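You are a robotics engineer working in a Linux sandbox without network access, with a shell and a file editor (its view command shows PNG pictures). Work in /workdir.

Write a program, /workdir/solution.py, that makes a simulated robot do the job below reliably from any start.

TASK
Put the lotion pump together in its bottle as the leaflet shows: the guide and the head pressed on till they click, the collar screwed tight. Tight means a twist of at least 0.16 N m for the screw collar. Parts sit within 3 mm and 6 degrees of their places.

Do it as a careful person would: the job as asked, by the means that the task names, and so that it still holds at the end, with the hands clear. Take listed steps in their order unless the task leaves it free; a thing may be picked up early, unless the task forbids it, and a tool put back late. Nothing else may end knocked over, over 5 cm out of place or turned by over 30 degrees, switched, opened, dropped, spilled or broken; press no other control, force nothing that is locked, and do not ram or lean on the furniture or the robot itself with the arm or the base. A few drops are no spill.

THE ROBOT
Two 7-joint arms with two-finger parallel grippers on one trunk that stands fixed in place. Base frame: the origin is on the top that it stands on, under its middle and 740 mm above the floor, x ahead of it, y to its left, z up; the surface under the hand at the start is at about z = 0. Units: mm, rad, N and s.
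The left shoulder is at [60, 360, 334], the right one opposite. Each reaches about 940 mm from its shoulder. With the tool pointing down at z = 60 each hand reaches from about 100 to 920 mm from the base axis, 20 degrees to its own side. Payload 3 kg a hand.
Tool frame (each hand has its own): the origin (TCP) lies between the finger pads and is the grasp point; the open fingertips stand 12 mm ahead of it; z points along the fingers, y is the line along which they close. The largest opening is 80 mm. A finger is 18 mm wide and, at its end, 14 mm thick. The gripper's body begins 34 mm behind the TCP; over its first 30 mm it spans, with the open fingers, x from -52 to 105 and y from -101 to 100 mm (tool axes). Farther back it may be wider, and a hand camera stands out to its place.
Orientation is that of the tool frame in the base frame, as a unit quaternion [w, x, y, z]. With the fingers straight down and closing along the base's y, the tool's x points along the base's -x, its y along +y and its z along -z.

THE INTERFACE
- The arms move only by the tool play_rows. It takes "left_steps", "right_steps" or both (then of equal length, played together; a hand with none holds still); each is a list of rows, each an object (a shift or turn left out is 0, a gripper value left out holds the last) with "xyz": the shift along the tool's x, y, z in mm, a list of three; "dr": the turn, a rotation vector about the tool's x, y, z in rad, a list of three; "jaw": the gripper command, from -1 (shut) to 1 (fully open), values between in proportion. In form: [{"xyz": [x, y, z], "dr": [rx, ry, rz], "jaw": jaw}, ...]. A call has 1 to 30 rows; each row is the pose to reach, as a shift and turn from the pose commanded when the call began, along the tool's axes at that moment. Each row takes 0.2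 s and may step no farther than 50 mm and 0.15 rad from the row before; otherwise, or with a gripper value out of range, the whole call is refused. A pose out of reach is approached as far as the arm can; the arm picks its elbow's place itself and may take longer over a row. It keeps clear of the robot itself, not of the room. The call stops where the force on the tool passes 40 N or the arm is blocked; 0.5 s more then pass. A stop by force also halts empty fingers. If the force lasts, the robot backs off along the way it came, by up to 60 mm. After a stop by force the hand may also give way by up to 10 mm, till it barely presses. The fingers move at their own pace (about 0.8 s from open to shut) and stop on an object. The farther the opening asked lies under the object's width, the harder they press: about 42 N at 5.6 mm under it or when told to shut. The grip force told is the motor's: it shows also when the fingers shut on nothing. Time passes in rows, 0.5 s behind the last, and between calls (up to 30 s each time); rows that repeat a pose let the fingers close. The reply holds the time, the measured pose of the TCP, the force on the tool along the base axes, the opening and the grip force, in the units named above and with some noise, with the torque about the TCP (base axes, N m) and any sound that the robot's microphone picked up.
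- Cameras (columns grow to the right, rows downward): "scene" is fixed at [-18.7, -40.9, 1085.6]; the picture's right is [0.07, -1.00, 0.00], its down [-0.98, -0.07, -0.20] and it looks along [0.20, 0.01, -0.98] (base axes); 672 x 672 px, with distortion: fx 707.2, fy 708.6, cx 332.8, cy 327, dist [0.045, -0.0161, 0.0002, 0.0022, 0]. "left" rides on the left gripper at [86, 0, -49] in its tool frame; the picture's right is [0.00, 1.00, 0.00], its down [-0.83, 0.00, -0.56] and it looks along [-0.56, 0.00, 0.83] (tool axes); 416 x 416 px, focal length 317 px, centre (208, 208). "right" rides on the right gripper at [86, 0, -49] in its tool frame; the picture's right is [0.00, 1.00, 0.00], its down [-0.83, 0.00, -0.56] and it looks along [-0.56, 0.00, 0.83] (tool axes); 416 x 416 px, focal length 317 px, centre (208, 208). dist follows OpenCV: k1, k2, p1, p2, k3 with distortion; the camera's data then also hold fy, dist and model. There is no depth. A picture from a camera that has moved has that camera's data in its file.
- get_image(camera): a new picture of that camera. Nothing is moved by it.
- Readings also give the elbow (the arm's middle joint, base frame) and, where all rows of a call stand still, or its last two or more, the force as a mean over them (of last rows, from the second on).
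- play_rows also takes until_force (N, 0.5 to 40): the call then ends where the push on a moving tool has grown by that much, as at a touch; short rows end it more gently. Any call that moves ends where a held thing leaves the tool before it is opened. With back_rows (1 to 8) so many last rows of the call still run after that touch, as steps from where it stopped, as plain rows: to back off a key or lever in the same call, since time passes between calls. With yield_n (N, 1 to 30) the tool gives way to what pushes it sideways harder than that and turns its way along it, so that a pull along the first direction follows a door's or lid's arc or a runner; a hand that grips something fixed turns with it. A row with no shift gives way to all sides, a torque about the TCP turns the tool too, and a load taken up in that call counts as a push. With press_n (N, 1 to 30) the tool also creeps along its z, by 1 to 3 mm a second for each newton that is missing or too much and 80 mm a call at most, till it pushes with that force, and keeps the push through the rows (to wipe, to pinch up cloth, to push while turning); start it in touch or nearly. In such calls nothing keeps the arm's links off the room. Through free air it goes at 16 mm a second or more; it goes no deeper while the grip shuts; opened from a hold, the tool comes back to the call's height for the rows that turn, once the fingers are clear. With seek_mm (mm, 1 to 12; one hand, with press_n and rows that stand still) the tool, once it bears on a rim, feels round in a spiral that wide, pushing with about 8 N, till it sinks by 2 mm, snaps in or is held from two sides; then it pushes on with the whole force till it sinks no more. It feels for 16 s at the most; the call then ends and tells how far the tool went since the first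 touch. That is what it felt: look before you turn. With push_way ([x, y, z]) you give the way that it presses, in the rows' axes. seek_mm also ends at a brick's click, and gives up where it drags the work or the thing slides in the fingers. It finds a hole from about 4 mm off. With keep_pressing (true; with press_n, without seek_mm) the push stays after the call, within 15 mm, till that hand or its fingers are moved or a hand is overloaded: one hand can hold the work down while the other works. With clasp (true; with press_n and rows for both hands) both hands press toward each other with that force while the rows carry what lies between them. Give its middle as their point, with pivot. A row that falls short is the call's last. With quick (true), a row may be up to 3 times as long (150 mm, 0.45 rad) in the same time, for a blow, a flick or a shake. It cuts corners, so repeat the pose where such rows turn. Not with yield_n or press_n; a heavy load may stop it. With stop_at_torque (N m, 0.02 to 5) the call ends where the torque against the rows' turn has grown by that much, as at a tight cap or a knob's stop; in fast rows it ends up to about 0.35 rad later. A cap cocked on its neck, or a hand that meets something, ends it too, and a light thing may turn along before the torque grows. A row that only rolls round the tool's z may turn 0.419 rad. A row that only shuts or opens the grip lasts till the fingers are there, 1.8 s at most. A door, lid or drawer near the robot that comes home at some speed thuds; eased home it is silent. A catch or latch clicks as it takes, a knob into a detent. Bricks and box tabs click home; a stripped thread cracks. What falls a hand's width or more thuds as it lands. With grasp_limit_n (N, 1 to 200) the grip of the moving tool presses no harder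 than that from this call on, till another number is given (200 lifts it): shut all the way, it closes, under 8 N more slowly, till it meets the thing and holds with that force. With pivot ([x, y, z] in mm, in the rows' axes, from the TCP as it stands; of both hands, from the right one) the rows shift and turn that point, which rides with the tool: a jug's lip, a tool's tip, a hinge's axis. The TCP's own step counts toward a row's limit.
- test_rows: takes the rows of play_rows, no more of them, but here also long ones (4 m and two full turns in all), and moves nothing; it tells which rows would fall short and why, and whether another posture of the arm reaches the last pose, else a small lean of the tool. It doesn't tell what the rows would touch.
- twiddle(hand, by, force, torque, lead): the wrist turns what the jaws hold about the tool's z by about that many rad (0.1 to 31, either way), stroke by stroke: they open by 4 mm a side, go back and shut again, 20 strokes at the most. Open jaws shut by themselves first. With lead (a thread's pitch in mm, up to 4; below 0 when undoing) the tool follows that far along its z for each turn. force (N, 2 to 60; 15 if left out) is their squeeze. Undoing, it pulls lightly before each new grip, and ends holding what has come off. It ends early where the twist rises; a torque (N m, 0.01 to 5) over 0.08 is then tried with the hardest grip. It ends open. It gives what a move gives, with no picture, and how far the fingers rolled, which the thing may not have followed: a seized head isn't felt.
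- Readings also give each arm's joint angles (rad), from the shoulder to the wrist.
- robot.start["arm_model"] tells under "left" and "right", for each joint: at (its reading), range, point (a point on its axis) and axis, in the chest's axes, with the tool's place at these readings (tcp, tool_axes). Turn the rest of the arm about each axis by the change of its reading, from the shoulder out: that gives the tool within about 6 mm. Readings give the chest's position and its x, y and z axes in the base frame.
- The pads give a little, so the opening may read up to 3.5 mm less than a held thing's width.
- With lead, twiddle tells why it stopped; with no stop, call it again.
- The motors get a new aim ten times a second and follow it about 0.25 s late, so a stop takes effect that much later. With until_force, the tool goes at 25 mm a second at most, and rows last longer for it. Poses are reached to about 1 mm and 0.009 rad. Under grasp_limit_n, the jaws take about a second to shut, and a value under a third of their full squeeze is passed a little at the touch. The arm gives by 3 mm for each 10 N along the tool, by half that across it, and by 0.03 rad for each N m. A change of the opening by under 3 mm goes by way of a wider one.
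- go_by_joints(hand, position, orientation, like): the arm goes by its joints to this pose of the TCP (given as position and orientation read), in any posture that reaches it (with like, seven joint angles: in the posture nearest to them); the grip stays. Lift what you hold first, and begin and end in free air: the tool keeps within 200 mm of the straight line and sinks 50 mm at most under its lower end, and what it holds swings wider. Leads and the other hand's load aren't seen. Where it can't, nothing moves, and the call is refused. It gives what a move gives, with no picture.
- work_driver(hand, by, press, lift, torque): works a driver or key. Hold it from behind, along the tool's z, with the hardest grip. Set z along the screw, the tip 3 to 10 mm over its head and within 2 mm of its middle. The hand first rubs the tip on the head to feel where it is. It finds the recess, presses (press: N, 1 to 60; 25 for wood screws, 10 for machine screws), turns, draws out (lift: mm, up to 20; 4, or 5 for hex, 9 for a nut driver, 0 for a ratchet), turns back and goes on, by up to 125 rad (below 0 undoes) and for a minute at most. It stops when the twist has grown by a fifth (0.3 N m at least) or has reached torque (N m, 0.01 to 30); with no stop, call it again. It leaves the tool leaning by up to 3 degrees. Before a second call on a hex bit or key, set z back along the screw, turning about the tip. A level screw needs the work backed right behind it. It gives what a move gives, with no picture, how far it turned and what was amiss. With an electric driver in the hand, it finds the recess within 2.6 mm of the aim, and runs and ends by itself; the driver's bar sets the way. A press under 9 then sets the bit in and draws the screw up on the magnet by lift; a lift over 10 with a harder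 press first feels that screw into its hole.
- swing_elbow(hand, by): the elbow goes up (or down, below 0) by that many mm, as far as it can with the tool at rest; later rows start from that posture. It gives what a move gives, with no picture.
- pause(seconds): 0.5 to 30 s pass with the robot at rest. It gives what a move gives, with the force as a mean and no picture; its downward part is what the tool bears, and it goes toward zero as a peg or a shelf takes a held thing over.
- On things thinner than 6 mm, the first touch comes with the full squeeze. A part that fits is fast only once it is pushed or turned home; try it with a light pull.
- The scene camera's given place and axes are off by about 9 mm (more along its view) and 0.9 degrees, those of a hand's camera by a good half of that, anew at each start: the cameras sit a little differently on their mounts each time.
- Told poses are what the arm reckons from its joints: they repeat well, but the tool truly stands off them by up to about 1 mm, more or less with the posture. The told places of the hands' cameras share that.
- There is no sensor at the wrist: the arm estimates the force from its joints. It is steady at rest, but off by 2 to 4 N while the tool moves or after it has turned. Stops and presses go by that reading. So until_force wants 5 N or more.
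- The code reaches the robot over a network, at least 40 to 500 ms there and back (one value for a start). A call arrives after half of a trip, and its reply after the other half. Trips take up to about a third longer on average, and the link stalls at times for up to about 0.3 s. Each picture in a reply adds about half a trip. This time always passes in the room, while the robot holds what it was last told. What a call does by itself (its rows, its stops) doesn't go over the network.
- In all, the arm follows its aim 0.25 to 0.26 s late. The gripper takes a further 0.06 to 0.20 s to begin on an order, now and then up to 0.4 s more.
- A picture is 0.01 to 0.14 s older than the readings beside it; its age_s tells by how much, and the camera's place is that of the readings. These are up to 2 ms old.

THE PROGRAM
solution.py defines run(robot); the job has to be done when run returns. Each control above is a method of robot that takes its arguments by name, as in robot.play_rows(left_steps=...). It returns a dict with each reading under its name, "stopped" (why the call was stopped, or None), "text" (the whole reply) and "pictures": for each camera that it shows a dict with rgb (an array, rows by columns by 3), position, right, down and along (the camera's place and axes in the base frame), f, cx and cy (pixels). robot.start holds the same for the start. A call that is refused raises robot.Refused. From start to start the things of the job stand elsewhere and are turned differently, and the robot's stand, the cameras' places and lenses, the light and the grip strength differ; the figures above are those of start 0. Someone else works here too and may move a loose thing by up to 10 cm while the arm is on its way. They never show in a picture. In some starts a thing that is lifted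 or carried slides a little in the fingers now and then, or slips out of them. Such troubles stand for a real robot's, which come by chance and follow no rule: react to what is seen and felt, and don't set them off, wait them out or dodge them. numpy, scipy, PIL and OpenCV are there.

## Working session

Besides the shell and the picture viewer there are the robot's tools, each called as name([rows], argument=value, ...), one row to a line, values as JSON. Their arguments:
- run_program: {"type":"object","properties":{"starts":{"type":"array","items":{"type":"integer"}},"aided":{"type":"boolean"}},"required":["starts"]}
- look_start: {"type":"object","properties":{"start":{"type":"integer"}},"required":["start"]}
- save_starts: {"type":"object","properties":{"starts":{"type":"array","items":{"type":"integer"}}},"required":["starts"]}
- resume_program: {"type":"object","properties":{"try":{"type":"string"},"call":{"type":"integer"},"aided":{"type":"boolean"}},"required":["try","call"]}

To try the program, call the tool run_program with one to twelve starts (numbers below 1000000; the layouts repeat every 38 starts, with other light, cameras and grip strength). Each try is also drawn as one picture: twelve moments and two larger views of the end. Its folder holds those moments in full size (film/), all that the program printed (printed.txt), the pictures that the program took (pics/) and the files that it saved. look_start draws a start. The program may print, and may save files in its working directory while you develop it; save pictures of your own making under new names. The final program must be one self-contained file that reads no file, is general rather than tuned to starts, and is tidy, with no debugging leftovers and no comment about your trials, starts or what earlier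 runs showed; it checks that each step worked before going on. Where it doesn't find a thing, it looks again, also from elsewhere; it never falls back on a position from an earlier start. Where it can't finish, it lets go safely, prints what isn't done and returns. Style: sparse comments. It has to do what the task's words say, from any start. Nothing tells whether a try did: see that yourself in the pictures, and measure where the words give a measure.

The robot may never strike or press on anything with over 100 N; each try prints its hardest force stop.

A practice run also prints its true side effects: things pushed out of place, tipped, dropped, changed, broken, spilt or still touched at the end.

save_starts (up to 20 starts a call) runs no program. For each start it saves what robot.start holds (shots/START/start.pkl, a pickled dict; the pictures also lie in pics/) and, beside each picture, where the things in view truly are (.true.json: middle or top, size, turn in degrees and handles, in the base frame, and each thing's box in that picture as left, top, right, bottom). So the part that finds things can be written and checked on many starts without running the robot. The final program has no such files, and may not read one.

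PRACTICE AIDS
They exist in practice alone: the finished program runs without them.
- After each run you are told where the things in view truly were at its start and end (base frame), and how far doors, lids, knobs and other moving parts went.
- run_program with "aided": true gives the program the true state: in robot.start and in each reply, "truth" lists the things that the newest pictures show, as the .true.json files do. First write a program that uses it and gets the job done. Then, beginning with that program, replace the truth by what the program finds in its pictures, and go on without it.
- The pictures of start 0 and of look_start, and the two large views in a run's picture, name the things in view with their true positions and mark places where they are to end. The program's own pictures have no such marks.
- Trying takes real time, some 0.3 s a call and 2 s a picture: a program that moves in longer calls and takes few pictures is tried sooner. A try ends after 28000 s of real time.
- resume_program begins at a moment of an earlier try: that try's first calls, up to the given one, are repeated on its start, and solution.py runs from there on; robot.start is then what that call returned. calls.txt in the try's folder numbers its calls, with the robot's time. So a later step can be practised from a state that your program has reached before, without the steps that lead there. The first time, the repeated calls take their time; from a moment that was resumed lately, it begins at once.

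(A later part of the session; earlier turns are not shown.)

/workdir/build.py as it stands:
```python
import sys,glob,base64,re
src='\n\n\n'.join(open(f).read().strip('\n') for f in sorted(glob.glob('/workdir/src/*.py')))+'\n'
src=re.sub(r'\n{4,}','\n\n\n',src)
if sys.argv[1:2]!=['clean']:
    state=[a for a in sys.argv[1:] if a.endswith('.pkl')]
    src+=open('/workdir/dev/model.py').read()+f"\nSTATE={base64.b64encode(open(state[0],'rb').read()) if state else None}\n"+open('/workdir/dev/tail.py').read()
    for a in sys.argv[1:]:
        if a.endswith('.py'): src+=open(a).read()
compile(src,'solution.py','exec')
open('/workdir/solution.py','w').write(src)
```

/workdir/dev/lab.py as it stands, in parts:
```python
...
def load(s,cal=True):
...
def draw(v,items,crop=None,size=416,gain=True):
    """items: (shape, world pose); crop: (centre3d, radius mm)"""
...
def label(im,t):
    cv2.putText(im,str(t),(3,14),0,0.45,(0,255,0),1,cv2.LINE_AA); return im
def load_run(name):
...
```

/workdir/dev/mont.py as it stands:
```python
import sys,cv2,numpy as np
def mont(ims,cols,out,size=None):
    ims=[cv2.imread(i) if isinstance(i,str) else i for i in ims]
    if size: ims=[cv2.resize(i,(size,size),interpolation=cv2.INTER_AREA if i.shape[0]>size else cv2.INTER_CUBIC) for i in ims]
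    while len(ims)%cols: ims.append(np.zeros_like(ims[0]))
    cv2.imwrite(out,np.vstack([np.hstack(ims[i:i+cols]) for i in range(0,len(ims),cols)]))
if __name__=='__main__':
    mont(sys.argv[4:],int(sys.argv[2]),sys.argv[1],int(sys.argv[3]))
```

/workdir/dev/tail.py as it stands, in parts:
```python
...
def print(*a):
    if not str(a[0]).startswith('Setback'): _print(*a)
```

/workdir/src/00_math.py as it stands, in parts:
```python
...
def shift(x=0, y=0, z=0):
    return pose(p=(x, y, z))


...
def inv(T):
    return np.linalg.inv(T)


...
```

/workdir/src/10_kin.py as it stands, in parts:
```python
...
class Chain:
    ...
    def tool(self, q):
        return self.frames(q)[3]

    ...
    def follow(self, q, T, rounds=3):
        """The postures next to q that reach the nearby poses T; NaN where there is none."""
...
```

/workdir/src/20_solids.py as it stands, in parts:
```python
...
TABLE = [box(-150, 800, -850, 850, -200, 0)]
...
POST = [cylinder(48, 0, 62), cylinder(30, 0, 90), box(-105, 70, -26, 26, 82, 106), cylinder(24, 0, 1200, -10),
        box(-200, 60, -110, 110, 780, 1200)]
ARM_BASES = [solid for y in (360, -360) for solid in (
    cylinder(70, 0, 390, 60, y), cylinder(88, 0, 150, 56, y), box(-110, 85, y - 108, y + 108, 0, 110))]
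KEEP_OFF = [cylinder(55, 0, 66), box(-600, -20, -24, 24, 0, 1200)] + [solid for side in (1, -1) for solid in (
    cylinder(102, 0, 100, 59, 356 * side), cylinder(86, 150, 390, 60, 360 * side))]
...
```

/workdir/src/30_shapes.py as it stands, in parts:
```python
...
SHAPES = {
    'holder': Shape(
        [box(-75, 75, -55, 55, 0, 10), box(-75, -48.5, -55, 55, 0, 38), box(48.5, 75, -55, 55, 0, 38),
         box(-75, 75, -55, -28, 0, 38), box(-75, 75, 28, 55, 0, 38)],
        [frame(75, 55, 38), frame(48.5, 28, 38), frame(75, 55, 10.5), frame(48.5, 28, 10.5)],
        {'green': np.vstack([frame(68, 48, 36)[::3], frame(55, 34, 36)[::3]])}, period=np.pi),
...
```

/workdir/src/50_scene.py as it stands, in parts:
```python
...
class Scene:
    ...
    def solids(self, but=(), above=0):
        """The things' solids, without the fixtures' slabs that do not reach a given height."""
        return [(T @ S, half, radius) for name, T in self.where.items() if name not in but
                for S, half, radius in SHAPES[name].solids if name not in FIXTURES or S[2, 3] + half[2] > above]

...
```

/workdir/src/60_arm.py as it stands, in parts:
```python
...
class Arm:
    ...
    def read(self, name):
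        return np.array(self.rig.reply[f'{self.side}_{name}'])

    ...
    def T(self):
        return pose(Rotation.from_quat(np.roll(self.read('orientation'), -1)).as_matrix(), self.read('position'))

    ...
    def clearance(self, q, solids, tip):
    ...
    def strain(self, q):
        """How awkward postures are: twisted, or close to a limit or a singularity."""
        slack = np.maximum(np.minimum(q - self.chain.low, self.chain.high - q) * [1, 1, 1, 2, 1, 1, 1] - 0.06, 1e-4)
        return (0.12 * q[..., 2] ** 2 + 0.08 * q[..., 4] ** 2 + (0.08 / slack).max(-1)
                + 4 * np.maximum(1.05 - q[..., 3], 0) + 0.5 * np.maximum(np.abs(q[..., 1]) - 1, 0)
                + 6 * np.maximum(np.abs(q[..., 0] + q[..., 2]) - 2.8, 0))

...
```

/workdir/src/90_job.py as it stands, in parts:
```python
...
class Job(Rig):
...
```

```bash
cd /workdir && grep "held T" runs/040_start5/log.txt | head -5 | cut -c1-200; cat dev/t4.py; cat > dev/vh.py <<'E'
exec(open('/workdir/dev/lab.py').read())
V=load_run(sys.argv[1])
ims=[]
for k in sys.argv[2:]:
    v=V[int(k)]; nxt=V.raw[int(k)+1]; h=nxt['held']
    ims.append(label(draw(v,[(SHAPES[v.part],v.tool@h)],crop=(v.tool[:3,3],60)),k))
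while len(ims)%3: ims.append(0*ims[0])
cv2.imwrite('/tmp/a.png',np.vstack([np.hstack(ims[i:i+3]) for i in range(0,len(ims),3)]))
E
python3 dev/vh.py 040_5 31 34 37
```

```text
  68  133.0       bottle err[ 0.9 -0.7 -0.3] z[53.0, 188.0] age0 | holder err[0.4 0.1 0.1] z[0.0, 38.0] age0 held T[-94.2   0.1  88.9]tilt133.1
 102  176.5       barrel err[-1.4 -0.   2.3] z[161.0, 247.0] age0 | bottle err[ 0.8  0.2 -0.5] z[10.0, 144.0] age0 held T[-63.6   0.1  58.6]tilt131.8
 124  198.6       barrel err[-3.6  2.   0.9] z[156.0, 249.0] age0 | bottle err[-0.2  0.2 -0.7] z[10.0, 144.0] age0 held T[-64.3   0.3  57.7]tilt131.0
 158  232.7       barrel err[-2.4  2.2  1.2] z[157.0, 249.0] age0 | bottle err[ 0.2  0.7 -0.8] z[10.0, 144.0] age0 held T[-71.7   0.   48.7]tilt121.7
 192  280.1       tube err[ 0.1 -0.5 -0. ] z[177.0, 253.0] age0 | barrel err[ 0.6 -0.5 -0.4] z[74.0, 160.0] age0 held T[-67.    0.   49.9]tilt123.5
exec(open('/workdir/dev/lab.py').read())
import types
for a in sys.argv[1:]:
  run,*names=a.split(':'); V=load_run(run)
  for name in names or [n for n in PARTS if n!='ball']:
    ks=[k for k,x in enumerate(V.raw) if x['part']==name]
    for i in range(0,len(ks)-2,3):
        views=[V[k] for k in ks[i:i+3]]; v=views[-1]; shape=SHAPES[name]; hv=[u.from_hand() for u in views]; merit=merit_of(shape,hv)
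        t=v.truth.get(TRUE[name]); 
        if not t: continue
        def show(H):
            W=v.tool@H; h=apply(W,shape.hull); c=(h.min(0)+h.max(0))/2 if name!='head' else apply(W,[20.5,0,12])
            return f"{merit(H[None],0)[0]:.0f} {(c-t['centre']).round(1)}"+(f" y{(np.degrees(np.arctan2(W[1,0],W[0,0]))-t['yaw']+90)%180-90:.1f}" if shape.period else '')+f" t{np.degrees(norm(W[:2,2])):.1f}"
        src=[x['where'][name] for x in V.raw[:ks[i]] if name in x['where']][-1]
        arm=types.SimpleNamespace(part=name,held=v.held,T=v.tool,source=src); t0=time.time()
        Job.check_hold(None,arm,views)
        print(run,name,ks[i],show(v.held),'->',show(arm.held),f'{time.time()-t0:.1f}s')
```

View /tmp/a.png

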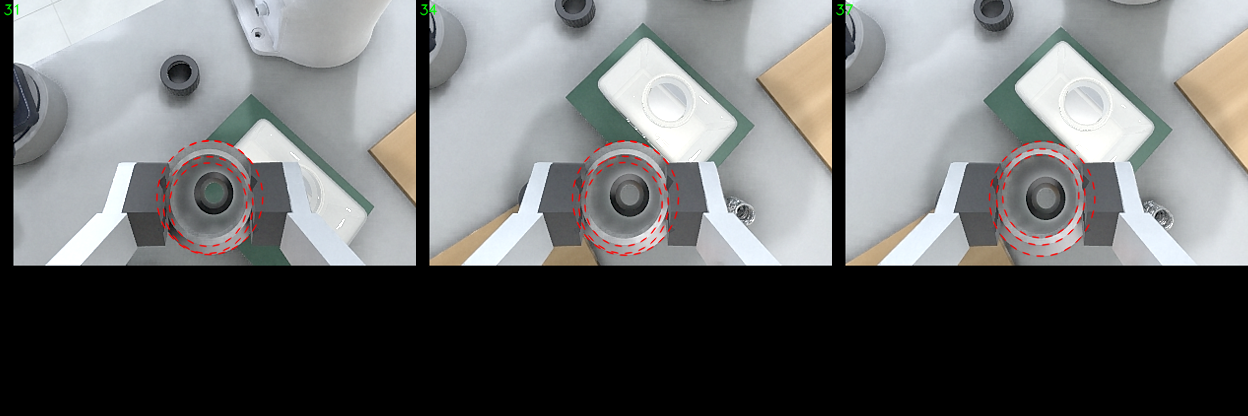

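```bash
cd /workdir && python3 build.py
```

```text
(no output)
```

run_program(starts=[13,36,1,38,49,53,55,56,58,59,60,62], aided=true)

```text
start 13: the program ran to its end; ended at 363 s after 103 calls; force stops 0; side effects: none; picture: runs/042_start13/film.png
truly, at the start (base frame, mm): bottle holder middle [330.0, -31.0, 19.0], turned 143.0 degrees; oblong lotion bottle middle [131.0, 208.0, 27.0], turned 78.0 degrees; pump barrel middle [344.0, 325.0, 43.0], turned -178.0 degrees; dip tube middle [132.0, 23.0, 38.0], turned 63.0 degrees; pump spring middle [155.0, -239.0, 20.0], turned -72.0 degrees; pump plunger middle [105.0, 74.0, 31.0], turned 24.0 degrees; stem guide middle [362.0, -340.0, 9.0], turned -48.0 degrees; screw collar middle [383.0, 150.0, 20.0], turned -153.0 degrees; pump head middle [138.0, -135.0, 12.0], turned 97.0 degrees; lotion pump leaflet middle [551.0, -304.0, 133.0], turned -90.0 degrees; large pump parts board middle [321.0, 181.0, 20.0], turned -88.0 degrees
truly, at the end (base frame, mm): bottle holder middle [330.0, -31.0, 19.0], turned 143.0 degrees; oblong lotion bottle middle [65.0, 156.0, 27.0], turned 60.0 degrees; pump barrel middle [344.0, 325.0, 43.0], turned -178.0 degrees; dip tube middle [132.0, 23.0, 38.0], turned 63.0 degrees; pump spring middle [155.0, -239.0, 20.0], turned -72.0 degrees; pump plunger middle [105.0, 74.0, 31.0], turned 24.0 degrees; stem guide middle [362.0, -340.0, 9.0], turned -48.0 degrees; screw collar middle [383.0, 150.0, 20.0], turned -153.0 degrees; pump head middle [138.0, -135.0, 12.0], turned 97.0 degrees
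  79  189.3       TROUBLE hover no clear way for the arm
  81  205.5       TROUBLE hover no clear way for the arm
  83  222.7       TROUBLE hover no clear way for the arm
  85  239.1       TROUBLE hover no clear way for the arm
  87  256.2       TROUBLE hover no clear way for the arm
  89  273.4       TROUBLE hover no clear way for the arm
  91  290.5       TROUBLE hover no clear way for the arm
  93  307.1       TROUBLE hover no clear way for the arm
  95  324.9       TROUBLE hover no clear way for the arm
Not done: fitting the bottle, fitting the barrel, fitting the tube, fitting the ball, fitting the spring, fitting the plunger, fitting the guide, fitting the collar, tightening the collar, fitting the head.
 103  363.0 END holder 693s real 23 pics

start 36: the program ran to its end; ended at 644 s after 424 calls; force stops 0; side effects: none; picture: runs/042_start36/film.png
truly, at the start (base frame, mm): bottle holder middle [260.0, -120.0, 19.0], turned -90.0 degrees; oblong lotion bottle middle [304.0, 252.0, 67.0], turned -139.0 degrees; pump barrel middle [489.0, 99.0, 16.0], turned 95.0 degrees; dip tube middle [245.0, 143.0, 47.0], turned -52.0 degrees; steel valve ball middle [464.0, -28.0, 6.0], turned 62.0 degrees; pump spring middle [164.0, -416.0, 9.0], turned 106.0 degrees; pump plunger middle [475.0, 25.0, 31.0], turned -144.0 degrees; stem guide middle [406.0, -417.0, 9.0], turned -19.0 degrees; screw collar middle [333.0, 7.0, 20.0], turned -120.0 degrees; pump head middle [75.0, -189.0, 12.0], turned -104.0 degrees; lotion pump leaflet middle [559.0, -400.0, 133.0], turned -84.0 degrees; small pump parts board middle [287.0, -333.0, 11.0], turned -92.0 degrees
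truly, at the end (base frame, mm): bottle holder middle [260.0, -120.0, 19.0], turned -90.0 degrees; oblong lotion bottle middle [260.0, -120.0, 77.0], turned -91.0 degrees; pump barrel middle [260.0, -119.0, 117.0], turned -10.0 degrees; dip tube middle [260.0, -120.0, 56.0], turned -70.0 degrees; pump plunger middle [260.0, -119.0, 165.0], turned -82.0 degrees; stem guide middle [260.0, -119.0, 161.0], turned 42.0 degrees; screw collar middle [260.0, -120.0, 139.0], turned 160.0 degrees; pump head middle [260.0, -98.0, 197.0], turned 90.0 degrees
The pump is assembled.
 423  644.1 END head 1214s real 95 pics

start 1: the program ran to its end; ended at 1085 s after 622 calls; force stops 0; side effects: none; picture: runs/042_start1/film.png
truly, at the start (base frame, mm): bottle holder middle [260.0, -20.0, 19.0], turned -90.0 degrees; oblong lotion bottle middle [517.0, 231.0, 27.0], turned -73.0 degrees; pump barrel middle [136.0, -40.0, 43.0], turned 75.0 degrees; dip tube middle [230.0, 199.0, 47.0], turned -74.0 degrees; steel valve ball middle [161.0, -221.0, 6.0], turned -165.0 degrees; pump spring middle [468.0, 2.0, 20.0], turned 20.0 degrees; stem guide middle [209.0, -234.0, 18.0], turned -141.0 degrees; screw collar middle [170.0, 198.0, 17.0], turned -158.0 degrees; pump head middle [309.0, -138.0, 21.0], turned 170.0 degrees; lotion pump leaflet middle [552.0, -301.0, 133.0], turned -102.0 degrees; large pump parts board middle [293.0, 196.0, 20.0], turned -99.0 degrees
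truly, at the end (base frame, mm): bottle holder middle [260.0, -20.0, 19.0], turned -91.0 degrees; oblong lotion bottle middle [260.0, -19.0, 77.0], turned -91.0 degrees; pump barrel middle [261.0, -19.0, 117.0], turned 67.0 degrees; dip tube middle [261.0, -19.0, 56.0], turned -53.0 degrees; pump plunger middle [261.0, -19.0, 165.0], turned -43.0 degrees; stem guide middle [261.0, -19.0, 161.0], turned -166.0 degrees; screw collar middle [260.0, -19.0, 139.0], turned -116.0 degrees; pump head middle [261.0, -40.0, 197.0], turned -90.0 degrees
  61  131.3       TROUBLE hover the bottle slipped out of the fingers
 112  237.3     TROUBLE pick the bottle slipped out of the fingers
 402  705.0     TROUBLE pick the guide slipped out of the fingers
The pump is assembled.
 622 1085.0 END head 1520s real 154 pics

start 38: the program ran to its end; ended at 866 s after 447 calls; force stops 0; side effects: none; picture: runs/042_start38/film.png
truly, at the start (base frame, mm): bottle holder middle [309.0, -31.0, 19.0], turned -40.0 degrees; oblong lotion bottle middle [301.0, 110.0, 76.0], turned -169.0 degrees; pump barrel middle [182.0, 214.0, 52.0], turned 93.0 degrees; dip tube middle [312.0, 344.0, 38.0], turned 99.0 degrees; steel valve ball middle [136.0, 48.0, 6.0], turned 30.0 degrees; pump spring middle [207.0, -281.0, 29.0], turned 167.0 degrees; pump plunger middle [151.0, -223.0, 31.0], turned -21.0 degrees; stem guide middle [388.0, -299.0, 18.0], turned 179.0 degrees; screw collar middle [528.0, 164.0, 11.0], turned -147.0 degrees; pump head middle [312.0, -236.0, 21.0], turned -34.0 degrees; lotion pump leaflet middle [552.0, -275.0, 133.0], turned -85.0 degrees
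truly, at the end (base frame, mm): bottle holder middle [309.0, -29.0, 19.0], turned -44.0 degrees; oblong lotion bottle middle [309.0, -29.0, 77.0], turned 135.0 degrees; pump barrel middle [310.0, -29.0, 117.0], turned 114.0 degrees; pump plunger middle [310.0, -29.0, 165.0], turned -58.0 degrees; stem guide middle [310.0, -29.0, 161.0], turned 122.0 degrees; screw collar middle [309.0, -29.0, 139.0], turned 150.0 degrees; pump head middle [325.0, -44.0, 195.0], turned -46.0 degrees
The pump is assembled.
 447  866.0 END head 1347s real 98 pics

start 49: the program ran to its end; ended at 768 s after 544 calls; force stops 0; side effects: none; picture: runs/042_start49/film.png
truly, at the start (base frame, mm): bottle holder middle [326.0, -14.0, 19.0], turned 76.0 degrees; oblong lotion bottle middle [479.0, 288.0, 67.0], turned 166.0 degrees; pump barrel middle [219.0, 195.0, 52.0], turned 58.0 degrees; dip tube middle [317.0, 326.0, 38.0], turned 63.0 degrees; pump spring middle [198.0, 25.0, 20.0], turned 74.0 degrees; pump plunger middle [184.0, -14.0, 31.0], turned 84.0 degrees; stem guide middle [407.0, -320.0, 9.0], turned 56.0 degrees; screw collar middle [118.0, -5.0, 11.0], turned 13.0 degrees; pump head middle [303.0, -177.0, 21.0], turned -34.0 degrees; lotion pump leaflet middle [553.0, -300.0, 133.0], turned -90.0 degrees; large pump parts board middle [305.0, 190.0, 20.0], turned -90.0 degrees; small pump parts board middle [295.0, -220.0, 11.0], turned -90.0 degrees
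truly, at the end (base frame, mm): bottle holder middle [326.0, -14.0, 19.0], turned 75.0 degrees; oblong lotion bottle middle [326.0, -14.0, 77.0], turned 75.0 degrees; pump barrel middle [326.0, -15.0, 117.0], turned 69.0 degrees; dip tube middle [326.0, -15.0, 56.0], turned 98.0 degrees; pump plunger middle [327.0, -15.0, 165.0], turned 92.0 degrees; stem guide middle [326.0, -15.0, 161.0], turned 136.0 degrees; screw collar middle [326.0, -14.0, 139.0], turned -2.0 degrees; pump head middle [321.0, -36.0, 196.0], turned -104.0 degrees
 478  684.1   TROUBLE screw the collar did not come tight
The pump is assembled.
 544  768.1 END head 1427s real 96 pics

start 53: the program ran to its end; ended at 770 s after 539 calls; force stops 1, the hardest at 40 N; side effects: none; picture: runs/042_start53/film.png
truly, at the start (base frame, mm): bottle holder middle [320.0, 27.0, 19.0], turned -94.0 degrees; oblong lotion bottle middle [347.0, 341.0, 76.0], turned -37.0 degrees; pump barrel middle [501.0, 266.0, 43.0], turned -73.0 degrees; dip tube middle [459.0, 163.0, 38.0], turned -92.0 degrees; steel valve ball middle [171.0, -54.0, 6.0], turned 60.0 degrees; pump spring middle [81.0, 11.0, 20.0], turned 130.0 degrees; pump plunger middle [221.0, -174.0, 40.0], turned 132.0 degrees; stem guide middle [246.0, -231.0, 18.0], turned 50.0 degrees; pump head middle [475.0, 43.0, 12.0], turned 107.0 degrees; lotion pump leaflet middle [568.0, -239.0, 133.0], turned -91.0 degrees; small pump parts board middle [309.0, -185.0, 11.0], turned -87.0 degrees; large pump parts board middle [302.0, 256.0, 20.0], turned -92.0 degrees
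truly, at the end (base frame, mm): bottle holder middle [320.0, 27.0, 19.0], turned -94.0 degrees; oblong lotion bottle middle [320.0, 27.0, 77.0], turned -94.0 degrees; pump barrel middle [320.0, 26.0, 117.0], turned -87.0 degrees; dip tube middle [320.0, 26.0, 56.0], turned -86.0 degrees; pump plunger middle [320.0, 26.0, 165.0], turned 112.0 degrees; stem guide middle [320.0, 26.0, 161.0], turned 40.0 degrees; screw collar middle [320.0, 27.0, 139.0], turned -170.0 degrees; pump head middle [321.0, 47.0, 196.0], turned 86.0 degrees
  56  102.3     TROUBLE hover the bottle slipped out of the fingers
The pump is assembled.
 539  770.5 END head 1367s real 118 pics

start 55: the program ran to its end; ended at 779 s after 420 calls; force stops 0; side effects: none; picture: runs/042_start55/film.png
truly, at the start (base frame, mm): bottle holder middle [269.0, 66.0, 19.0], turned -91.0 degrees; oblong lotion bottle middle [496.0, 134.0, 67.0], turned -121.0 degrees; pump barrel middle [167.0, 230.0, 43.0], turned -53.0 degrees; dip tube middle [340.0, 220.0, 47.0], turned 110.0 degrees; pump spring middle [277.0, -192.0, 29.0], turned -1.0 degrees; pump plunger middle [149.0, -105.0, 31.0], turned -75.0 degrees; stem guide middle [85.0, -198.0, 9.0], turned 135.0 degrees; screw collar middle [403.0, 267.0, 20.0], turned -153.0 degrees; pump head middle [252.0, -103.0, 21.0], turned 129.0 degrees; lotion pump leaflet middle [532.0, -173.0, 133.0], turned -94.0 degrees; large pump parts board middle [326.0, 309.0, 20.0], turned -87.0 degrees; small pump parts board middle [296.0, -114.0, 11.0], turned -91.0 degrees
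truly, at the end (base frame, mm): bottle holder middle [269.0, 66.0, 19.0], turned -91.0 degrees; oblong lotion bottle middle [269.0, 66.0, 77.0], turned -92.0 degrees; pump barrel middle [269.0, 65.0, 117.0], turned -28.0 degrees; dip tube middle [269.0, 65.0, 56.0], turned 152.0 degrees; pump plunger middle [269.0, 65.0, 165.0], turned -97.0 degrees; stem guide middle [269.0, 65.0, 161.0], turned 64.0 degrees; screw collar middle [269.0, 66.0, 139.0], turned 111.0 degrees; pump head middle [270.0, 86.0, 196.0], turned 89.0 degrees
The pump is assembled.
 420  779.1 END head 1309s real 95 pics

start 56: the program ran to its end; ended at 707 s after 425 calls; force stops 0; side effects: none; picture: runs/042_start56/film.png
truly, at the start (base frame, mm): bottle holder middle [305.0, 178.0, 19.0], turned 104.0 degrees; oblong lotion bottle middle [372.0, 548.0, 67.0], turned 158.0 degrees; pump barrel middle [415.0, 241.0, 43.0], turned 21.0 degrees; dip tube middle [259.0, 474.0, 47.0], turned 138.0 degrees; steel valve ball middle [159.0, -60.0, 6.0], turned 82.0 degrees; pump spring middle [346.0, -33.0, 29.0], turned -54.0 degrees; pump plunger middle [251.0, -105.0, 40.0], turned -119.0 degrees; stem guide middle [321.0, -99.0, 18.0], turned 61.0 degrees; screw collar middle [232.0, 581.0, 11.0], turned 91.0 degrees; pump head middle [163.0, 195.0, 12.0], turned 137.0 degrees; lotion pump leaflet middle [568.0, -79.0, 133.0], turned -106.0 degrees; large pump parts board middle [285.0, 383.0, 20.0], turned -94.0 degrees; small pump parts board middle [298.0, -32.0, 11.0], turned -88.0 degrees
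truly, at the end (base frame, mm): bottle holder middle [305.0, 178.0, 19.0], turned 104.0 degrees; oblong lotion bottle middle [305.0, 177.0, 77.0], turned 103.0 degrees; pump barrel middle [305.0, 177.0, 117.0], turned 2.0 degrees; dip tube middle [306.0, 176.0, 56.0], turned 152.0 degrees; pump plunger middle [306.0, 177.0, 165.0], turned -50.0 degrees; stem guide middle [305.0, 177.0, 161.0], turned 164.0 degrees; screw collar middle [305.0, 177.0, 139.0], turned 2.0 degrees; pump head middle [301.0, 197.0, 196.0], turned 104.0 degrees; panel lamp button middle [20.0, -620.0, 444.0], slid to -0.0 (shut 0.0, open 3.0)
truly, parts that move: panel lamp button slides from 0 (shut) to 3 (open) mm: -0 at the start, -0 to -0 on the way, -0 at the end
The pump is assembled.
 425  706.8 END head 1248s real 95 pics

start 58: the program ran to its end; ended at 939 s after 492 calls; force stops 0; side effects: none; picture: runs/042_start58/film.png
truly, at the start (base frame, mm): bottle holder middle [260.0, 30.0, 19.0], turned -90.0 degrees; oblong lotion bottle middle [410.0, 133.0, 74.0], turned -21.0 degrees; pump barrel middle [302.0, 149.0, 52.0], turned -115.0 degrees; dip tube middle [300.0, 233.0, 47.0], turned -54.0 degrees; steel valve ball middle [264.0, -95.0, 15.0], turned 160.0 degrees; pump spring middle [386.0, -22.0, 20.0], turned 139.0 degrees; pump plunger middle [126.0, 177.0, 31.0], turned 117.0 degrees; stem guide middle [171.0, -136.0, 13.0], turned 108.0 degrees; pump head middle [532.0, 176.0, 12.0], turned -145.0 degrees; lotion pump leaflet middle [556.0, -240.0, 133.0], turned -89.0 degrees; small pump parts board middle [295.0, -163.0, 11.0], turned -88.0 degrees; large pump parts board middle [285.0, 223.0, 20.0], turned -92.0 degrees
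truly, at the end (base frame, mm): bottle holder middle [260.0, 30.0, 19.0], turned -90.0 degrees; oblong lotion bottle middle [260.0, 30.0, 77.0], turned -91.0 degrees; pump barrel middle [260.0, 31.0, 117.0], turned -112.0 degrees; dip tube middle [260.0, 31.0, 56.0], turned -82.0 degrees; pump plunger middle [261.0, 31.0, 165.0], turned 44.0 degrees; stem guide middle [260.0, 31.0, 161.0], turned 116.0 degrees; screw collar middle [260.0, 30.0, 139.0], turned -79.0 degrees; pump head middle [261.0, 10.0, 196.0], turned -90.0 degrees
 291  521.7     TROUBLE pick no clear way for the arm
 408  796.2     TROUBLE pick the head is no longer where it was seen
The pump is assembled.
 490  939.2 END head 1420s real 114 pics

start 59: the program did not end by itself; ended at 355 s after 203 calls; force stops 0; side effects: none; picture: runs/042_start59/film.png
truly, at the start (base frame, mm): bottle holder middle [155.0, 88.0, 19.0], turned -94.0 degrees; oblong lotion bottle middle [344.0, 414.0, 73.0], turned -56.0 degrees; pump barrel middle [368.0, 141.0, 43.0], turned -28.0 degrees; dip tube middle [230.0, 264.0, 47.0], turned -156.0 degrees; pump spring middle [372.0, -185.0, 29.0], turned -26.0 degrees; pump plunger middle [301.0, 84.0, 31.0], turned 168.0 degrees; stem guide middle [489.0, 56.0, 9.0], turned 73.0 degrees; screw collar middle [563.0, 114.0, 11.0], turned -119.0 degrees; pump head middle [238.0, -132.0, 21.0], turned -50.0 degrees; lotion pump leaflet middle [554.0, -194.0, 133.0], turned -90.0 degrees; large pump parts board middle [323.0, 294.0, 20.0], turned -93.0 degrees; small pump parts board middle [278.0, -132.0, 11.0], turned -89.0 degrees
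truly, at the end (base frame, mm): bottle holder middle [155.0, 88.0, 19.0], turned -94.0 degrees; oblong lotion bottle middle [155.0, 88.0, 77.0], turned -94.0 degrees; pump barrel middle [154.0, 87.0, 117.0], turned -127.0 degrees; steel valve ball middle [155.0, 88.0, 90.0], turned -51.0 degrees; pump plunger middle [301.0, 84.0, 31.0], turned 168.0 degrees; pump head middle [238.0, -132.0, 21.0], turned -50.0 degrees; large pump parts board middle [323.0, 294.0, 20.0], turned -93.0 degrees; small pump parts board middle [278.0, -132.0, 11.0], turned -89.0 degrees; lotion pump leaflet middle [554.0, -194.0, 133.0], turned -90.0 degrees

start 60: the program ran to its end; ended at 675 s after 438 calls; force stops 0; side effects: none; picture: runs/042_start60/film.png
truly, at the start (base frame, mm): bottle holder middle [243.0, 26.0, 19.0], turned 171.0 degrees; oblong lotion bottle middle [324.0, 231.0, 76.0], turned 136.0 degrees; pump barrel middle [175.0, 154.0, 52.0], turned -116.0 degrees; dip tube middle [101.0, 185.0, 38.0], turned 46.0 degrees; steel valve ball middle [130.0, 66.0, 6.0], turned -134.0 degrees; pump spring middle [210.0, -106.0, 29.0], turned -56.0 degrees; pump plunger middle [272.0, -332.0, 31.0], turned 132.0 degrees; stem guide middle [108.0, -180.0, 9.0], turned 76.0 degrees; screw collar middle [20.0, 177.0, 11.0], turned 46.0 degrees; pump head middle [30.0, -183.0, 12.0], turned 164.0 degrees; lotion pump leaflet middle [517.0, -235.0, 133.0], turned -79.0 degrees; large pump parts board middle [255.0, 240.0, 20.0], turned -90.0 degrees
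truly, at the end (base frame, mm): bottle holder middle [243.0, 27.0, 19.0], turned 168.0 degrees; oblong lotion bottle middle [243.0, 27.0, 77.0], turned 167.0 degrees; pump barrel middle [243.0, 28.0, 117.0], turned -126.0 degrees; dip tube middle [244.0, 27.0, 56.0], turned 42.0 degrees; pump plunger middle [244.0, 28.0, 165.0], turned 74.0 degrees; stem guide middle [243.0, 28.0, 161.0], turned 45.0 degrees; screw collar middle [243.0, 27.0, 139.0], turned -10.0 degrees; pump head middle [223.0, 31.0, 196.0], turned 171.0 degrees
The pump is assembled.
 438  674.7 END head 1210s real 95 pics

start 62: the program ran to its end; ended at 863 s after 497 calls; force stops 0; side effects: none; picture: runs/042_start62/film.png
truly, at the start (base frame, mm): bottle holder middle [146.0, 45.0, 19.0], turned 177.0 degrees; oblong lotion bottle middle [503.0, 236.0, 67.0], turned 135.0 degrees; pump barrel middle [321.0, 367.0, 52.0], turned -70.0 degrees; dip tube middle [162.0, 263.0, 38.0], turned 66.0 degrees; pump spring middle [287.0, 133.0, 20.0], turned 152.0 degrees; pump plunger middle [314.0, -258.0, 31.0], turned 22.0 degrees; screw collar middle [370.0, 441.0, 11.0], turned -22.0 degrees; pump head middle [353.0, 115.0, 12.0], turned 125.0 degrees; lotion pump leaflet middle [559.0, -183.0, 133.0], turned -99.0 degrees; large pump parts board middle [305.0, 290.0, 20.0], turned -90.0 degrees; small pump parts board middle [295.0, -120.0, 11.0], turned -90.0 degrees
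truly, at the end (base frame, mm): bottle holder middle [146.0, 45.0, 19.0], turned 175.0 degrees; oblong lotion bottle middle [147.0, 45.0, 77.0], turned 174.0 degrees; pump barrel middle [146.0, 45.0, 117.0], turned 149.0 degrees; dip tube middle [146.0, 45.0, 56.0], turned 89.0 degrees; pump plunger middle [146.0, 45.0, 165.0], turned 75.0 degrees; stem guide middle [146.0, 45.0, 161.0], turned 152.0 degrees; screw collar middle [147.0, 45.0, 139.0], turned -85.0 degrees; pump head middle [126.0, 46.0, 196.0], turned 177.0 degrees
The pump is assembled.
 497  862.8 END head 1466s real 101 pics
```

```bash
cd /workdir; free -g; python3 dev/sum.py 042; ls runs/042_start59; cat runs/042_start59/printed.txt | tail; tail -5 runs/042_start59/log.txt | cut -c1-200; tail -3 runs/042_start59/calls.txt; dmesg 2>/dev/null | tail -3; cat /sys/fs/cgroup/memory.events /sys/fs/cgroup/memory.max /sys/fs/cgroup/memory.peak 2>/dev/null
```

```text
               total        used        free      shared  buff/cache   available
Mem:               3           0           3           0           0           3
Swap:              0           0           0
042_1 bot1.6 DOWN [61 hover the bottle slipped out of the fingers] SURVEY bot1.7 [112 pick the bottle slipped out of the fingers] SURVEY bot2.0 DOWN bot0.9 bar1.0 tub1.6 bal1.9 spr0.6 plu0.6 gui1.3 [402 pick the guide slipped out of the fingers] SURVEY gui1.5 col1.2 tw0.03/12.6 tw0.82/12.6 tw0.64/12.7 hea1.2
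042_13 MAKE_ROOM bot4.7 DOWN [79 hover no clear way for the arm] DOWN [81 hover no clear way for the arm] DOWN [83 hover no clear way for the arm] DOWN [85 hover no clear way for the arm] DOWN [87 hover no clear way for the arm] DOWN [89 hover no clear way for the arm] DOWN [91 hover no clear way for the arm] DOWN [93 hover no clear way for the arm] DOWN [95 hover no clear way for the arm]
042_36 bot0.8 bar1.6 tub1.6 bal1.9 spr3.9 ref plu0.7 gui1.5 col1.1 h2 tw0.26/13.2 tw0.27/13.2 hea1.5
042_38 bot0.7 bar1.0 tub1.7 bal2.0 spr0.8 plu0.9 gui1.3 col1.1 h5X h4 tw0.83/12.7 tw0.58/12.8 hea1.2
042_49 bot0.7 bar1.0 tub1.6 bal2.0 spr0.7 plu0.7 gui1.4 col1.1 tw0.01/2.1 tw0.06/2.8 tw0.01/3.6 tw0.05/5.1 tw0.08/6.1 tw0.03/6.7 tw0.01/7.3 tw-0.07/8.3 tw0.06/9.8 tw0.03/11.0 tw0.44/11.3 tw0.04/11.3 tw0.58/11.3 tw0.04/11.3 [478 screw the collar did not come tight] tw0.47/11.8 tw0.61/11.8 hea1.1
042_53 bot0.7 [56 hover the bottle slipped out of the fingers] SURVEY bot1.4 DOWN bot0.7 bar1.0 tub1.5 bal1.7 spr0.8 plu0.7 gui1.3 col1.4 tw0.15/1.7 tw0.01/4.9 tw-0.02/6.6 tw0.08/7.6 tw-0.02/9.4 tw0.04/10.6 tw0.08/11.4 tw0.43/12.4 tw0.72/12.5 hea1.1
042_55 bot0.6 bar1.1 tub1.5 bal1.8 spr0.7 plu0.7 gui1.7 col1.0 tw0.02/12.6 tw0.55/13.1 tw0.73/13.2 hea1.1
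042_56 bot0.7 bar0.9 tub1.7 bal2.0 spr0.7 plu0.7 gui1.3 col1.0 tw0.46/12.9 tw0.22/12.9 tw0.49/13.6 tw0.74/13.9 hea1.2
042_58 bot0.7 bar0.9 tub1.6 bal1.9 spr0.6 plu0.8 gui2.7 ref ref col2.5 [291 pick no clear way for the arm] col1.7 tw0.58/12.7 tw0.33/12.8 hea1.2 [408 pick the head is no longer where it was seen] SURVEY hea1.2
042_59 bot0.9 bar1.0 tub1.5 bal1.7 spr0.7
042_60 bot0.6 bar0.9 tub1.7 bal2.8 spr0.7 plu0.8 gui1.6 col1.8 tw-0.05/12.7 tw0.4/13.3 tw0.47/13.3 hea2.0
042_62 bot0.7 bar1.0 tub1.9 bal1.9 spr0.6 plu0.8 gui2.0 col1.1 h5X h9X h5 tw-0.04/10.4 tw0.02/11.3 tw0.06/12.2 tw0.54/12.6 tw0.75/12.6 hea1.2
calls.txt
film
film.png
log.txt
pics
printed.txt
solution.py
state_107_tube.pkl
state_137_ball.pkl
state_166_spring.pkl
state_199_plunger.pkl
state_40_bottle.pkl
state_73_barrel.pkl
 202  354.0       . go_by_joints r [365.4  83.7  91.7] dq 0.042 o 29.2  
 203  354.0       look v59
 203  354.0     = inspect -> [0.47,T[301.8  83.4   0.6]tilt0.0]
 203  354.0   = locate -> True
 203  354.0       plunger err[ 0.8 -0.6  0.6] z[0.0, 62.0] age0
201 352.1 s get_image
202 354.0 s go_by_joints
203 354.3 s get_image
```

```bash
cd /workdir && awk '$1>=436 && $1<=470' runs/042_start49/log.txt | cut -c1-170 | sed 's/F \[[^]]*\]//; s/(.* hand).*//' | head -60
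```

```text
 436  641.1     . l 1   [326.5 -15.5 149.3]  M [0.33, 0.05, 0.37] o 42.3   
 437  641.9     . l 1   [326.9 -15.6 149.4]  M [0.26, 0.24, 0.52] o 42.3   
 438  642.8     . l 1   [326.7 -15.5 149.4]  M [0.32, 0.19, 0.49] o 42.3   
 439  643.7     . l 1   [326.6 -15.5 149.4]  M [0.38, 0.23, 0.52] o 42.3   
 440  644.5     . l 1   [326.5 -15.5 149.3]  M [0.3, 0.14, 0.54] o 42.3   
 441  645.6     . l 1 jaw  [326.5 -15.5 149.3]  M [0.34, 0.18, 0.51] o 60.3   
 441  645.6   = stroke -> 0.03
 441  645.6   TWIST 0.03 turned 11.0
 441  645.6   stroke left T[327.  -15.4 150.3]tilt131.3 1.80
 442  648.0     . l 9   [327.4 -15.2 151.1]  M [-0.1, -0.07, 0.12] o 60.3   
 443  649.8     . l 1 jaw  [327.3 -15.3 150.8]  M [0.07, 0.0, -0.06] o 42.6   
 444  651.9     . l 30  {'stop_at_torque': 0.4} [327.1 -15.7 150.6]  M [0.02, 0.03, 0.21] o 42.6 STOP row 6 
 445  652.7     . l 1   [327.1 -15.6 150.5]  M [0.02, -0.07, 0.43] o 42.6   
 446  653.5     . l 1   [327.  -15.6 150.5]  M [0.09, 0.02, 0.46] o 42.6   
 447  654.3     . l 1   [326.9 -15.6 150.5]  M [0.09, -0.11, 0.34] o 42.6   
 448  655.1     . l 1   [326.9 -15.8 150.5]  M [0.01, -0.1, 0.44] o 42.6   
 449  655.9     . l 1   [326.9 -15.8 150.5]  M [0.1, -0.04, 0.71] o 42.6   
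 450  656.8     . l 1   [327.2 -15.6 150.5]  M [0.17, -0.01, 0.57] o 42.6   
 451  658.0     . l 1 jaw  [327.  -15.8 150.5]  M [0.16, 0.0, 0.13] o 59.7   
 451  658.0   = stroke -> 0.44
 451  658.0   TWIST 0.44 turned 11.3
 451  658.0   stroke left T[327.  -15.4 150.3]tilt131.3 1.80
 452  659.4     . l 4   [327.  -15.2 150.4]  M [0.02, 0.13, -0.04] o 59.7   
 453  660.9     . l 1 jaw  [327.2 -15.1 150.3]  M [-0.05, 0.01, 0.08] o 42.6   
 454  661.9     . l 30  {'stop_at_torque': 0.4} [327.8 -14.8 150.3]  M [-0.04, -0.02, 0.12] o 42.6 STOP row 3 
 455  662.8     . l 1   [327.7 -14.6 150.2]  M [-0.04, 0.02, 0.12] o 42.6   
 456  663.5     . l 1   [328.1 -14.6 150.1]  M [-0.06, 0.08, 0.12] o 42.6   
 457  664.4     . l 1   [328.1 -14.7 150.1]  M [-0.16, 0.17, 0.25] o 42.6   
 458  665.2     . l 1   [327.7 -14.7 150.2]  M [-0.14, 0.11, 0.19] o 42.6   
 459  666.0     . l 1   [327.8 -14.8 150.2]  M [-0.05, 0.28, 0.13] o 42.6   
 460  666.8     . l 1   [327.9 -14.9 150.1]  M [-0.01, 0.24, 0.1] o 42.6   
 461  667.8     . l 1 jaw  [327.9 -14.9 150.1]  M [-0.03, 0.27, 0.06] o 59.7   
 461  667.8   = stroke -> 0.04
 461  667.8   TWIST 0.04 turned 11.3
 461  667.8   stroke left T[327.  -15.4 150.3]tilt131.3 1.80
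 462  668.7     . l 1   [327.  -15.7 150.7]  M [-0.06, 0.07, 0.04] o 59.7   
 463  670.2     . l 1 jaw  [326.9 -15.3 150.2]  M [-0.13, 0.06, 0.16] o 42.6   
 464  671.2     . l 30  {'stop_at_torque': 0.4} [327.3 -15.  150.2]  M [0.17, -0.14, -0.23] o 42.6 STOP row 2 
 465  672.0     . l 1   [327.3 -15.1 150.1]  M [-0.01, -0.06, -0.04] o 42.6   
 466  672.8     . l 1   [327.4 -14.9 150.1]  M [0.1, -0.02, 0.1] o 42.6   
 467  673.6     . l 1   [327.6 -15.  150.2]  M [0.13, 0.06, 0.52] o 42.6   
 468  674.8     . l 1 jaw  [327.6 -15.2 150.2]  M [0.11, -0.05, -0.06] o 59.7   
 468  674.8   = stroke -> 0.58
 468  674.8   TWIST 0.58 turned 11.3
 468  674.8   stroke left T[327.  -15.4 150.3]tilt131.3 1.80
 469  675.6     . l 1   [326.8 -15.3 151.3]  M [0.12, -0.14, -0.15] o 59.7   
 470  677.2     . l 1 jaw  [326.9 -15.4 150.5]  M [0.07, 0.04, -0.08] o 42.3   
```

```bash
cd /workdir && grep -B11 "TWIST" runs/042_start36/log.txt | cut -c1-170 | sed 's/F \[[^]]*\]//; s/(.* hand).*//' | head -30; awk '$1>=40 && $1<=81' runs/042_start13/log.txt | grep -v look | cut -c1-150 | tail -32
```

```text
 343  528.7     . r 13   [ 258.7 -118.   150. ]  M [0.05, -0.05, -0.07] o 59.7   
 344  530.4     . r 1 jaw  [ 258.6 -118.7  150. ]  M [0.31, -0.08, 0.17] o 42.9   
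 345  533.2     . r 30  {'stop_at_torque': 0.4} [ 259.1 -118.5  149.8]  M [-0.11, 0.02, 0.04] o 42.9 STOP row 11 
 346  534.0     . r 1   [ 259.5 -118.5  149.9]  M [-0.28, 0.24, 0.07] o 42.9   
 347  534.8     . r 1   [ 259.7 -118.5  149.9]  M [-0.2, 0.19, 0.51] o 42.9   
 348  535.5     . r 1   [ 259.9 -118.3  149.9]  M [-0.12, 0.19, 0.51] o 42.9   
 349  536.4     . r 1   [ 259.9 -118.   150. ]  M [0.12, 0.1, 0.44] o 42.9   
 350  537.2     . r 1   [ 259.6 -118.5  150. ]  M [0.05, 0.06, 0.25] o 42.6   
 351  538.0     . r 1   [ 259.8 -118.7  149.9]  M [0.05, 0.06, 0.32] o 42.6   
 352  539.0     . r 1 jaw  [ 258.9 -118.5  149.7]  M [0.05, 0.18, 0.06] o 59.7   
 352  539.0   = stroke -> 0.26
 352  539.0   TWIST 0.26 turned 13.2
--
 353  540.6     . r 5   [ 258.3 -118.4  150.6]  M [-0.21, -0.01, 0.01] o 59.7   
 354  542.1     . r 1 jaw  [ 258.5 -118.5  150.6]  M [-0.16, -0.03, 0.05] o 42.3   
 355  543.1     . r 30  {'stop_at_torque': 0.4} [ 258.9 -118.5  150.7]  M [0.06, 0.07, 0.04] o 42.6 STOP row 3 
 356  543.9     . r 1   [ 259.  -118.5  150.6]  M [0.0, 0.01, 0.07] o 42.6   
 357  544.7     . r 1   [ 259.2 -118.3  150.6]  M [0.08, 0.08, 0.14] o 42.6   
 358  545.5     . r 1   [ 259.2 -118.2  150.6]  M [0.19, -0.08, 0.49] o 42.6   
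 359  546.3     . r 1   [ 259.2 -118.4  150.7]  M [0.15, 0.11, 0.51] o 42.6   
 360  547.1     . r 1   [ 258.7 -118.1  150.9]  M [0.18, 0.31, 0.44] o 42.6   
 361  547.9     . r 1   [ 259.2 -118.1  151. ]  M [0.12, 0.24, 0.28] o 42.9   
 362  548.9     . r 1 jaw  [ 259.4 -119.2  150.5]  M [0.08, 0.11, 0.01] o 59.7   
 362  548.9   = stroke -> 0.27
 362  548.9   TWIST 0.27 turned 13.2
  59  144.1       . go_by_joints r [216.1 175.4 158.1] dq 0.014 o 0.0  
  60  145.3       . go_by_joints r [187.9 175.7 129.4] dq 0.008 o 0.0  
  61  145.3     = inspect -> [0.48,T[168.3 118.7  27.7]tilt90.0]
  61  145.3   = locate -> True
  61  145.3       bottle err[ 5.8 -4.3  0.7] z[0.0, 54.0] age0
  61  145.3   pick bottle Hold(4.7,left,w35,at[  4.6   6.6 126.7],z[-0.56, -0.8, -0.2])
  62  152.4     . go_by_joints r [ 522.2 -146.8  397.5] dq 0.128 o 0.0  
  63  154.8     . go_by_joints r [ 406.8 -589.3  487.4] dq 0.017 o 0.0  
  64  157.2     . l 1 jaw  [407.6 589.5 487. ] F [ 1.9 -1.1  0.9] M [0.07, 0.21, -0.07] o 46.0   
  65  168.6     . go_by_joints l [284.4 198.6 438.3] dq 0.051 o 46.0  
  66  170.7     . go_by_joints l [ 45.8 197.7 318.4] dq 0.025 o 46.0  
  67  172.5     . go_by_joints l [ 11.4 182.9 276.5] dq 0.019 o 46.0  
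  68  174.0     . go_by_joints l [ 10.7 181.9 206.5] dq 0.013 o 46.0  
  69  175.4     . go_by_joints l [ 10.6 182.3 146.2] dq 0.008 o 46.0  
  70  177.0     . go_by_joints l [ 10.8 182.3  96.4] dq 0.023 o 46.0  
  71  178.6     . go_by_joints l [ 10.9 182.2  56.7] dq 0.123 o 46.0  
  73  178.6     test every row is in reach
  74  182.2     . l 3  {'until_force': 10} [ 49.9 177.1  37.3] F [-0.5  1.   0.3] M [-0.08, -0.15, 0.03] o 46.0   
  76  184.3     . l 2   [ 56.2 176.2  33.8] F [-0.8  0.2  0.8] M [-0.02, -0.05, -0.1] o 46.0   
  77  186.3     . l 1 jaw  [ 56.1 176.1  33.9] F [-0.3 -0.4  0.5] M [0.03, -0.02, -0.05] o 34.3   
  78  187.8     . l 2   [ 55.7 175.9  41.7] F [-0.7  0.  -1.7] M [0.02, -0.09, -0.03] o 34.3   
  79  189.3     . l 3   [ 20.3 181.5  59.3] F [1.  0.4 0.4] M [0.13, 0.12, -0.09] o 34.3   
  79  189.3   set_down left arr(36, 4, 4)
  79  189.3     hover left arr(37, 4, 4) 45 arr(37,)
  79  189.3       TROUBLE hover no clear way for the arm
  79  189.3 recover
  80  204.4   . l 2   [ 10.9 181.5  56. ] F [-0.2  0.2  0.5] M [0.08, 0.03, -0.03] o 34.3   
  81  205.5   . l 1   [ 11.1 181.5  56. ] F [ 0.9 -0.2  0. ] M [0.13, 0.05, 0.01] o 34.3   
  81  205.5   set_down left arr(36, 4, 4)
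  81  205.5     hover left arr(37, 4, 4) 45 arr(37,)
  81  205.5       TROUBLE hover no clear way for the arm
  81  205.5 recover
```

```bash
cd /workdir && cat dev/strip.py; cat runs/039_start10/printed.txt | cut -c1-200 | head -40
```

```text
def _run(robot):
    job=Job(robot); job.turned=13
    arm,start,sweep=job.face_collar()
    arm.move(start); arm.grip(0)
    out=[]
    for k in range(26):
        tw=[]
        for i in range(3):
            job.call('pause',seconds=0.5); tw.append(arm.twist)
        out.append(f"{-turn_of(arm.T[:3,:3]@start[:3,:3].T)[2]:.2f}:{np.mean(tw):.2f}~{np.ptp(tw):.2f}/{norm(arm.read('ft_force')):.0f}")
        arm.move(screwed(arm.aim,0.012))
    arm.grip(60); print(*out,arm.twist)
0.00:0.10~0.04/2 0.01:0.12~0.04/2 0.01:0.34~0.04/3 0.02:0.65~0.05/4 0.03:0.67~0.13/4 0.04:0.62~0.07/4 0.06:0.57~0.03/4 0.07:0.30~0.02/3 0.09:0.28~0.06/2 0.09:0.42~0.02/3 0.10:0.55~0.02/3 0.11:0.46~0.0
 113  728.7 END collar 433s real 1 pics
```

```bash
cd /workdir && cat > /tmp/w.py <<'E'
exec(open('/workdir/dev/lab.py').read())
class R_: Refused=ZeroDivisionError
r=R_(); r.start=pickle.load(open('/workdir/shots/13/start.pkl','rb')); job=Job(r)
for run in ('042_13','040_13'):
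  V=load_run(run); k=[i for i,x in enumerate(V.raw) if x['n']<=76 and x['side']=='left'][-2]; x=V.raw[k]; job.scene.where=dict(x['where']); arm=job.arms[0]
  q=x['q']; T=arm.chain.tool(q); print(q,T[:3,3],arm.strain(q))
  arm.part='bottle'; arm.held=inv(V[k+1].tool)@job.scene.where.pop('bottle'); job.reply={**job.reply,'left_opening':34}
  for h in (0,10,20,40,60,90,120,150,200,250):
    q=arm.chain.follow(q,shift(z=h)@T,5)
    print(h,q,arm.strain(q).round(1),[round(float(arm.clearance(q,s,arm.tip)),1) for s in ([],TABLE,POST,ARM_BASES,KEEP_OFF,job.scene.solids())])
E
python3 /tmp/w.py; awk '$1>=94' runs/042_start13/log.txt | cut -c1-150 | tail -12
```

```text
[ 1.2   0.07  0.76  2.96 -0.44  0.78  1.83] [ 10.94 182.27  56.74] 0.9389845652656285
0 [ 1.2   0.07  0.76  2.96 -0.44  0.78  1.83] 0.9 [26.2, 19.9, 16.1, 16.3, 10.5, 2.0]
10 [ 1.2   0.    0.8   2.97 -0.34  0.8   1.75] 1.3 [27.2, 27.2, 23.2, 16.3, 10.5, 1.9]
20 [ 1.22 -0.07  0.82  2.99 -0.25  0.82  1.68] 2.0 [29.8, 29.8, 29.8, 16.6, 10.5, 1.9]
40 [ 1.27 -0.21  0.83  3.   -0.09  0.89  1.55] 5.1 [36.6, 36.6, 36.6, 23.9, 10.5, 1.8]
60 [ 1.34 -0.32  0.8   3.    0.01  0.97  1.46] 10.4 [43.1, 43.1, 43.1, 32.5, 10.5, 18.1]
90 [ 1.41 -0.47  0.75  3.    0.08  1.11  1.38] 4.2 [50.0, 50.0, 45.7, 32.5, 10.5, 48.0]
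120 [ 1.45 -0.59  0.71  2.98  0.11  1.24  1.32] 1.5 [50.0, 50.0, 45.7, 44.3, 10.5, 50.0]
150 [ 1.48 -0.69  0.66  2.95  0.1   1.36  1.28] 0.8 [39.9, 39.9, 39.9, 39.9, 10.5, 39.9]
200 [ 1.5  -0.81  0.6   2.89  0.08  1.53  1.22] 0.4 [33.5, 33.5, 33.5, 33.5, 10.5, 33.5]
250 [ 1.49 -0.88  0.54  2.8   0.03  1.68  1.18] 0.2 [46.5, 46.5, 45.7, 46.5, 10.5, 46.5]
[ 0.74 -0.98  1.96  2.83  0.81  1.02  1.2 ] [ -5.25 158.61  58.13] 0.7432814280187425
0 [ 0.74 -0.98  1.96  2.83  0.81  1.02  1.2 ] 0.7 [27.7, 21.0, 23.4, 18.4, 18.5, -1.5]
10 [ 0.78 -0.98  1.91  2.85  0.78  1.05  1.21] 0.7 [25.5, 25.5, 23.4, 25.5, 18.5, -1.4]
20 [ 0.81 -0.98  1.86  2.86  0.75  1.07  1.21] 0.7 [23.9, 23.9, 23.4, 23.9, 18.5, -1.2]
40 [ 0.88 -0.98  1.77  2.87  0.7   1.12  1.21] 0.7 [22.8, 22.8, 22.8, 22.8, 22.6, -0.9]
60 [ 0.94 -0.99  1.67  2.88  0.65  1.17  1.2 ] 0.7 [24.1, 24.1, 24.1, 24.1, 22.6, 19.1]
90 [ 1.02 -1.03  1.54  2.89  0.58  1.25  1.19] 0.7 [30.2, 30.2, 30.2, 30.2, 22.6, 30.2]
120 [ 1.08 -1.07  1.42  2.89  0.51  1.34  1.17] 0.6 [37.1, 37.1, 37.1, 37.1, 22.6, 37.1]
150 [ 1.12 -1.12  1.32  2.87  0.44  1.42  1.14] 0.6 [25.3, 25.3, 25.3, 25.3, 22.6, 25.3]
200 [ 1.15 -1.19  1.17  2.83  0.33  1.53  1.09] 0.5 [13.9, 13.9, 13.9, 13.9, 13.9, 13.9]
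250 [ 1.15 -1.23  1.05  2.76  0.23  1.63  1.03] 0.4 [22.7, 22.7, 22.7, 22.7, 22.6, 22.7]
  95  324.9     hover left arr(37, 4, 4) 45 arr(37,)
  95  324.9       TROUBLE hover no clear way for the arm
  96  341.2 . l 3  {'until_force': 6} [ 11.  182.4  33.6] F [-0.3  0.   0.5] M [0.11, -0.11, -0.08] o 34.3 STOP row 2 (left hand) F as was asked; the 
  96  341.2 let_go left
  97  342.5   . l 1 jaw  [ 10.9 182.4  33.6] F [-0.4  0.3 -0.7] M [0.0, 0.0, -0.09] o 45.2   
  98  344.2   . l 3   [  0.3 172.9  76.8] F [-0.8 -0.5 -1.6] M [0.04, -0.23, -0.2] o 45.2   
  99  345.3   . l 1   [  0.4 172.8  76.6] F [-0.9  0.3 -0.7] M [-0.06, -0.1, -0.18] o 45.2   
 100  353.1 . go_by_joints l [-77.1 146.7  96.1] dq 0.007 o 45.2  
 101  356.8 . go_by_joints l [ 87.4 248.3 532.2] dq 0.969 o 45.2  
 102  359.9 . go_by_joints l [231.1 213.9 452.5] dq 0.004 o 45.2  
 103  363.0 . go_by_joints l [407.1 590.  487.4] dq 0.026 o 45.2  
 103  363.0 END holder 693s real 23 pics
```

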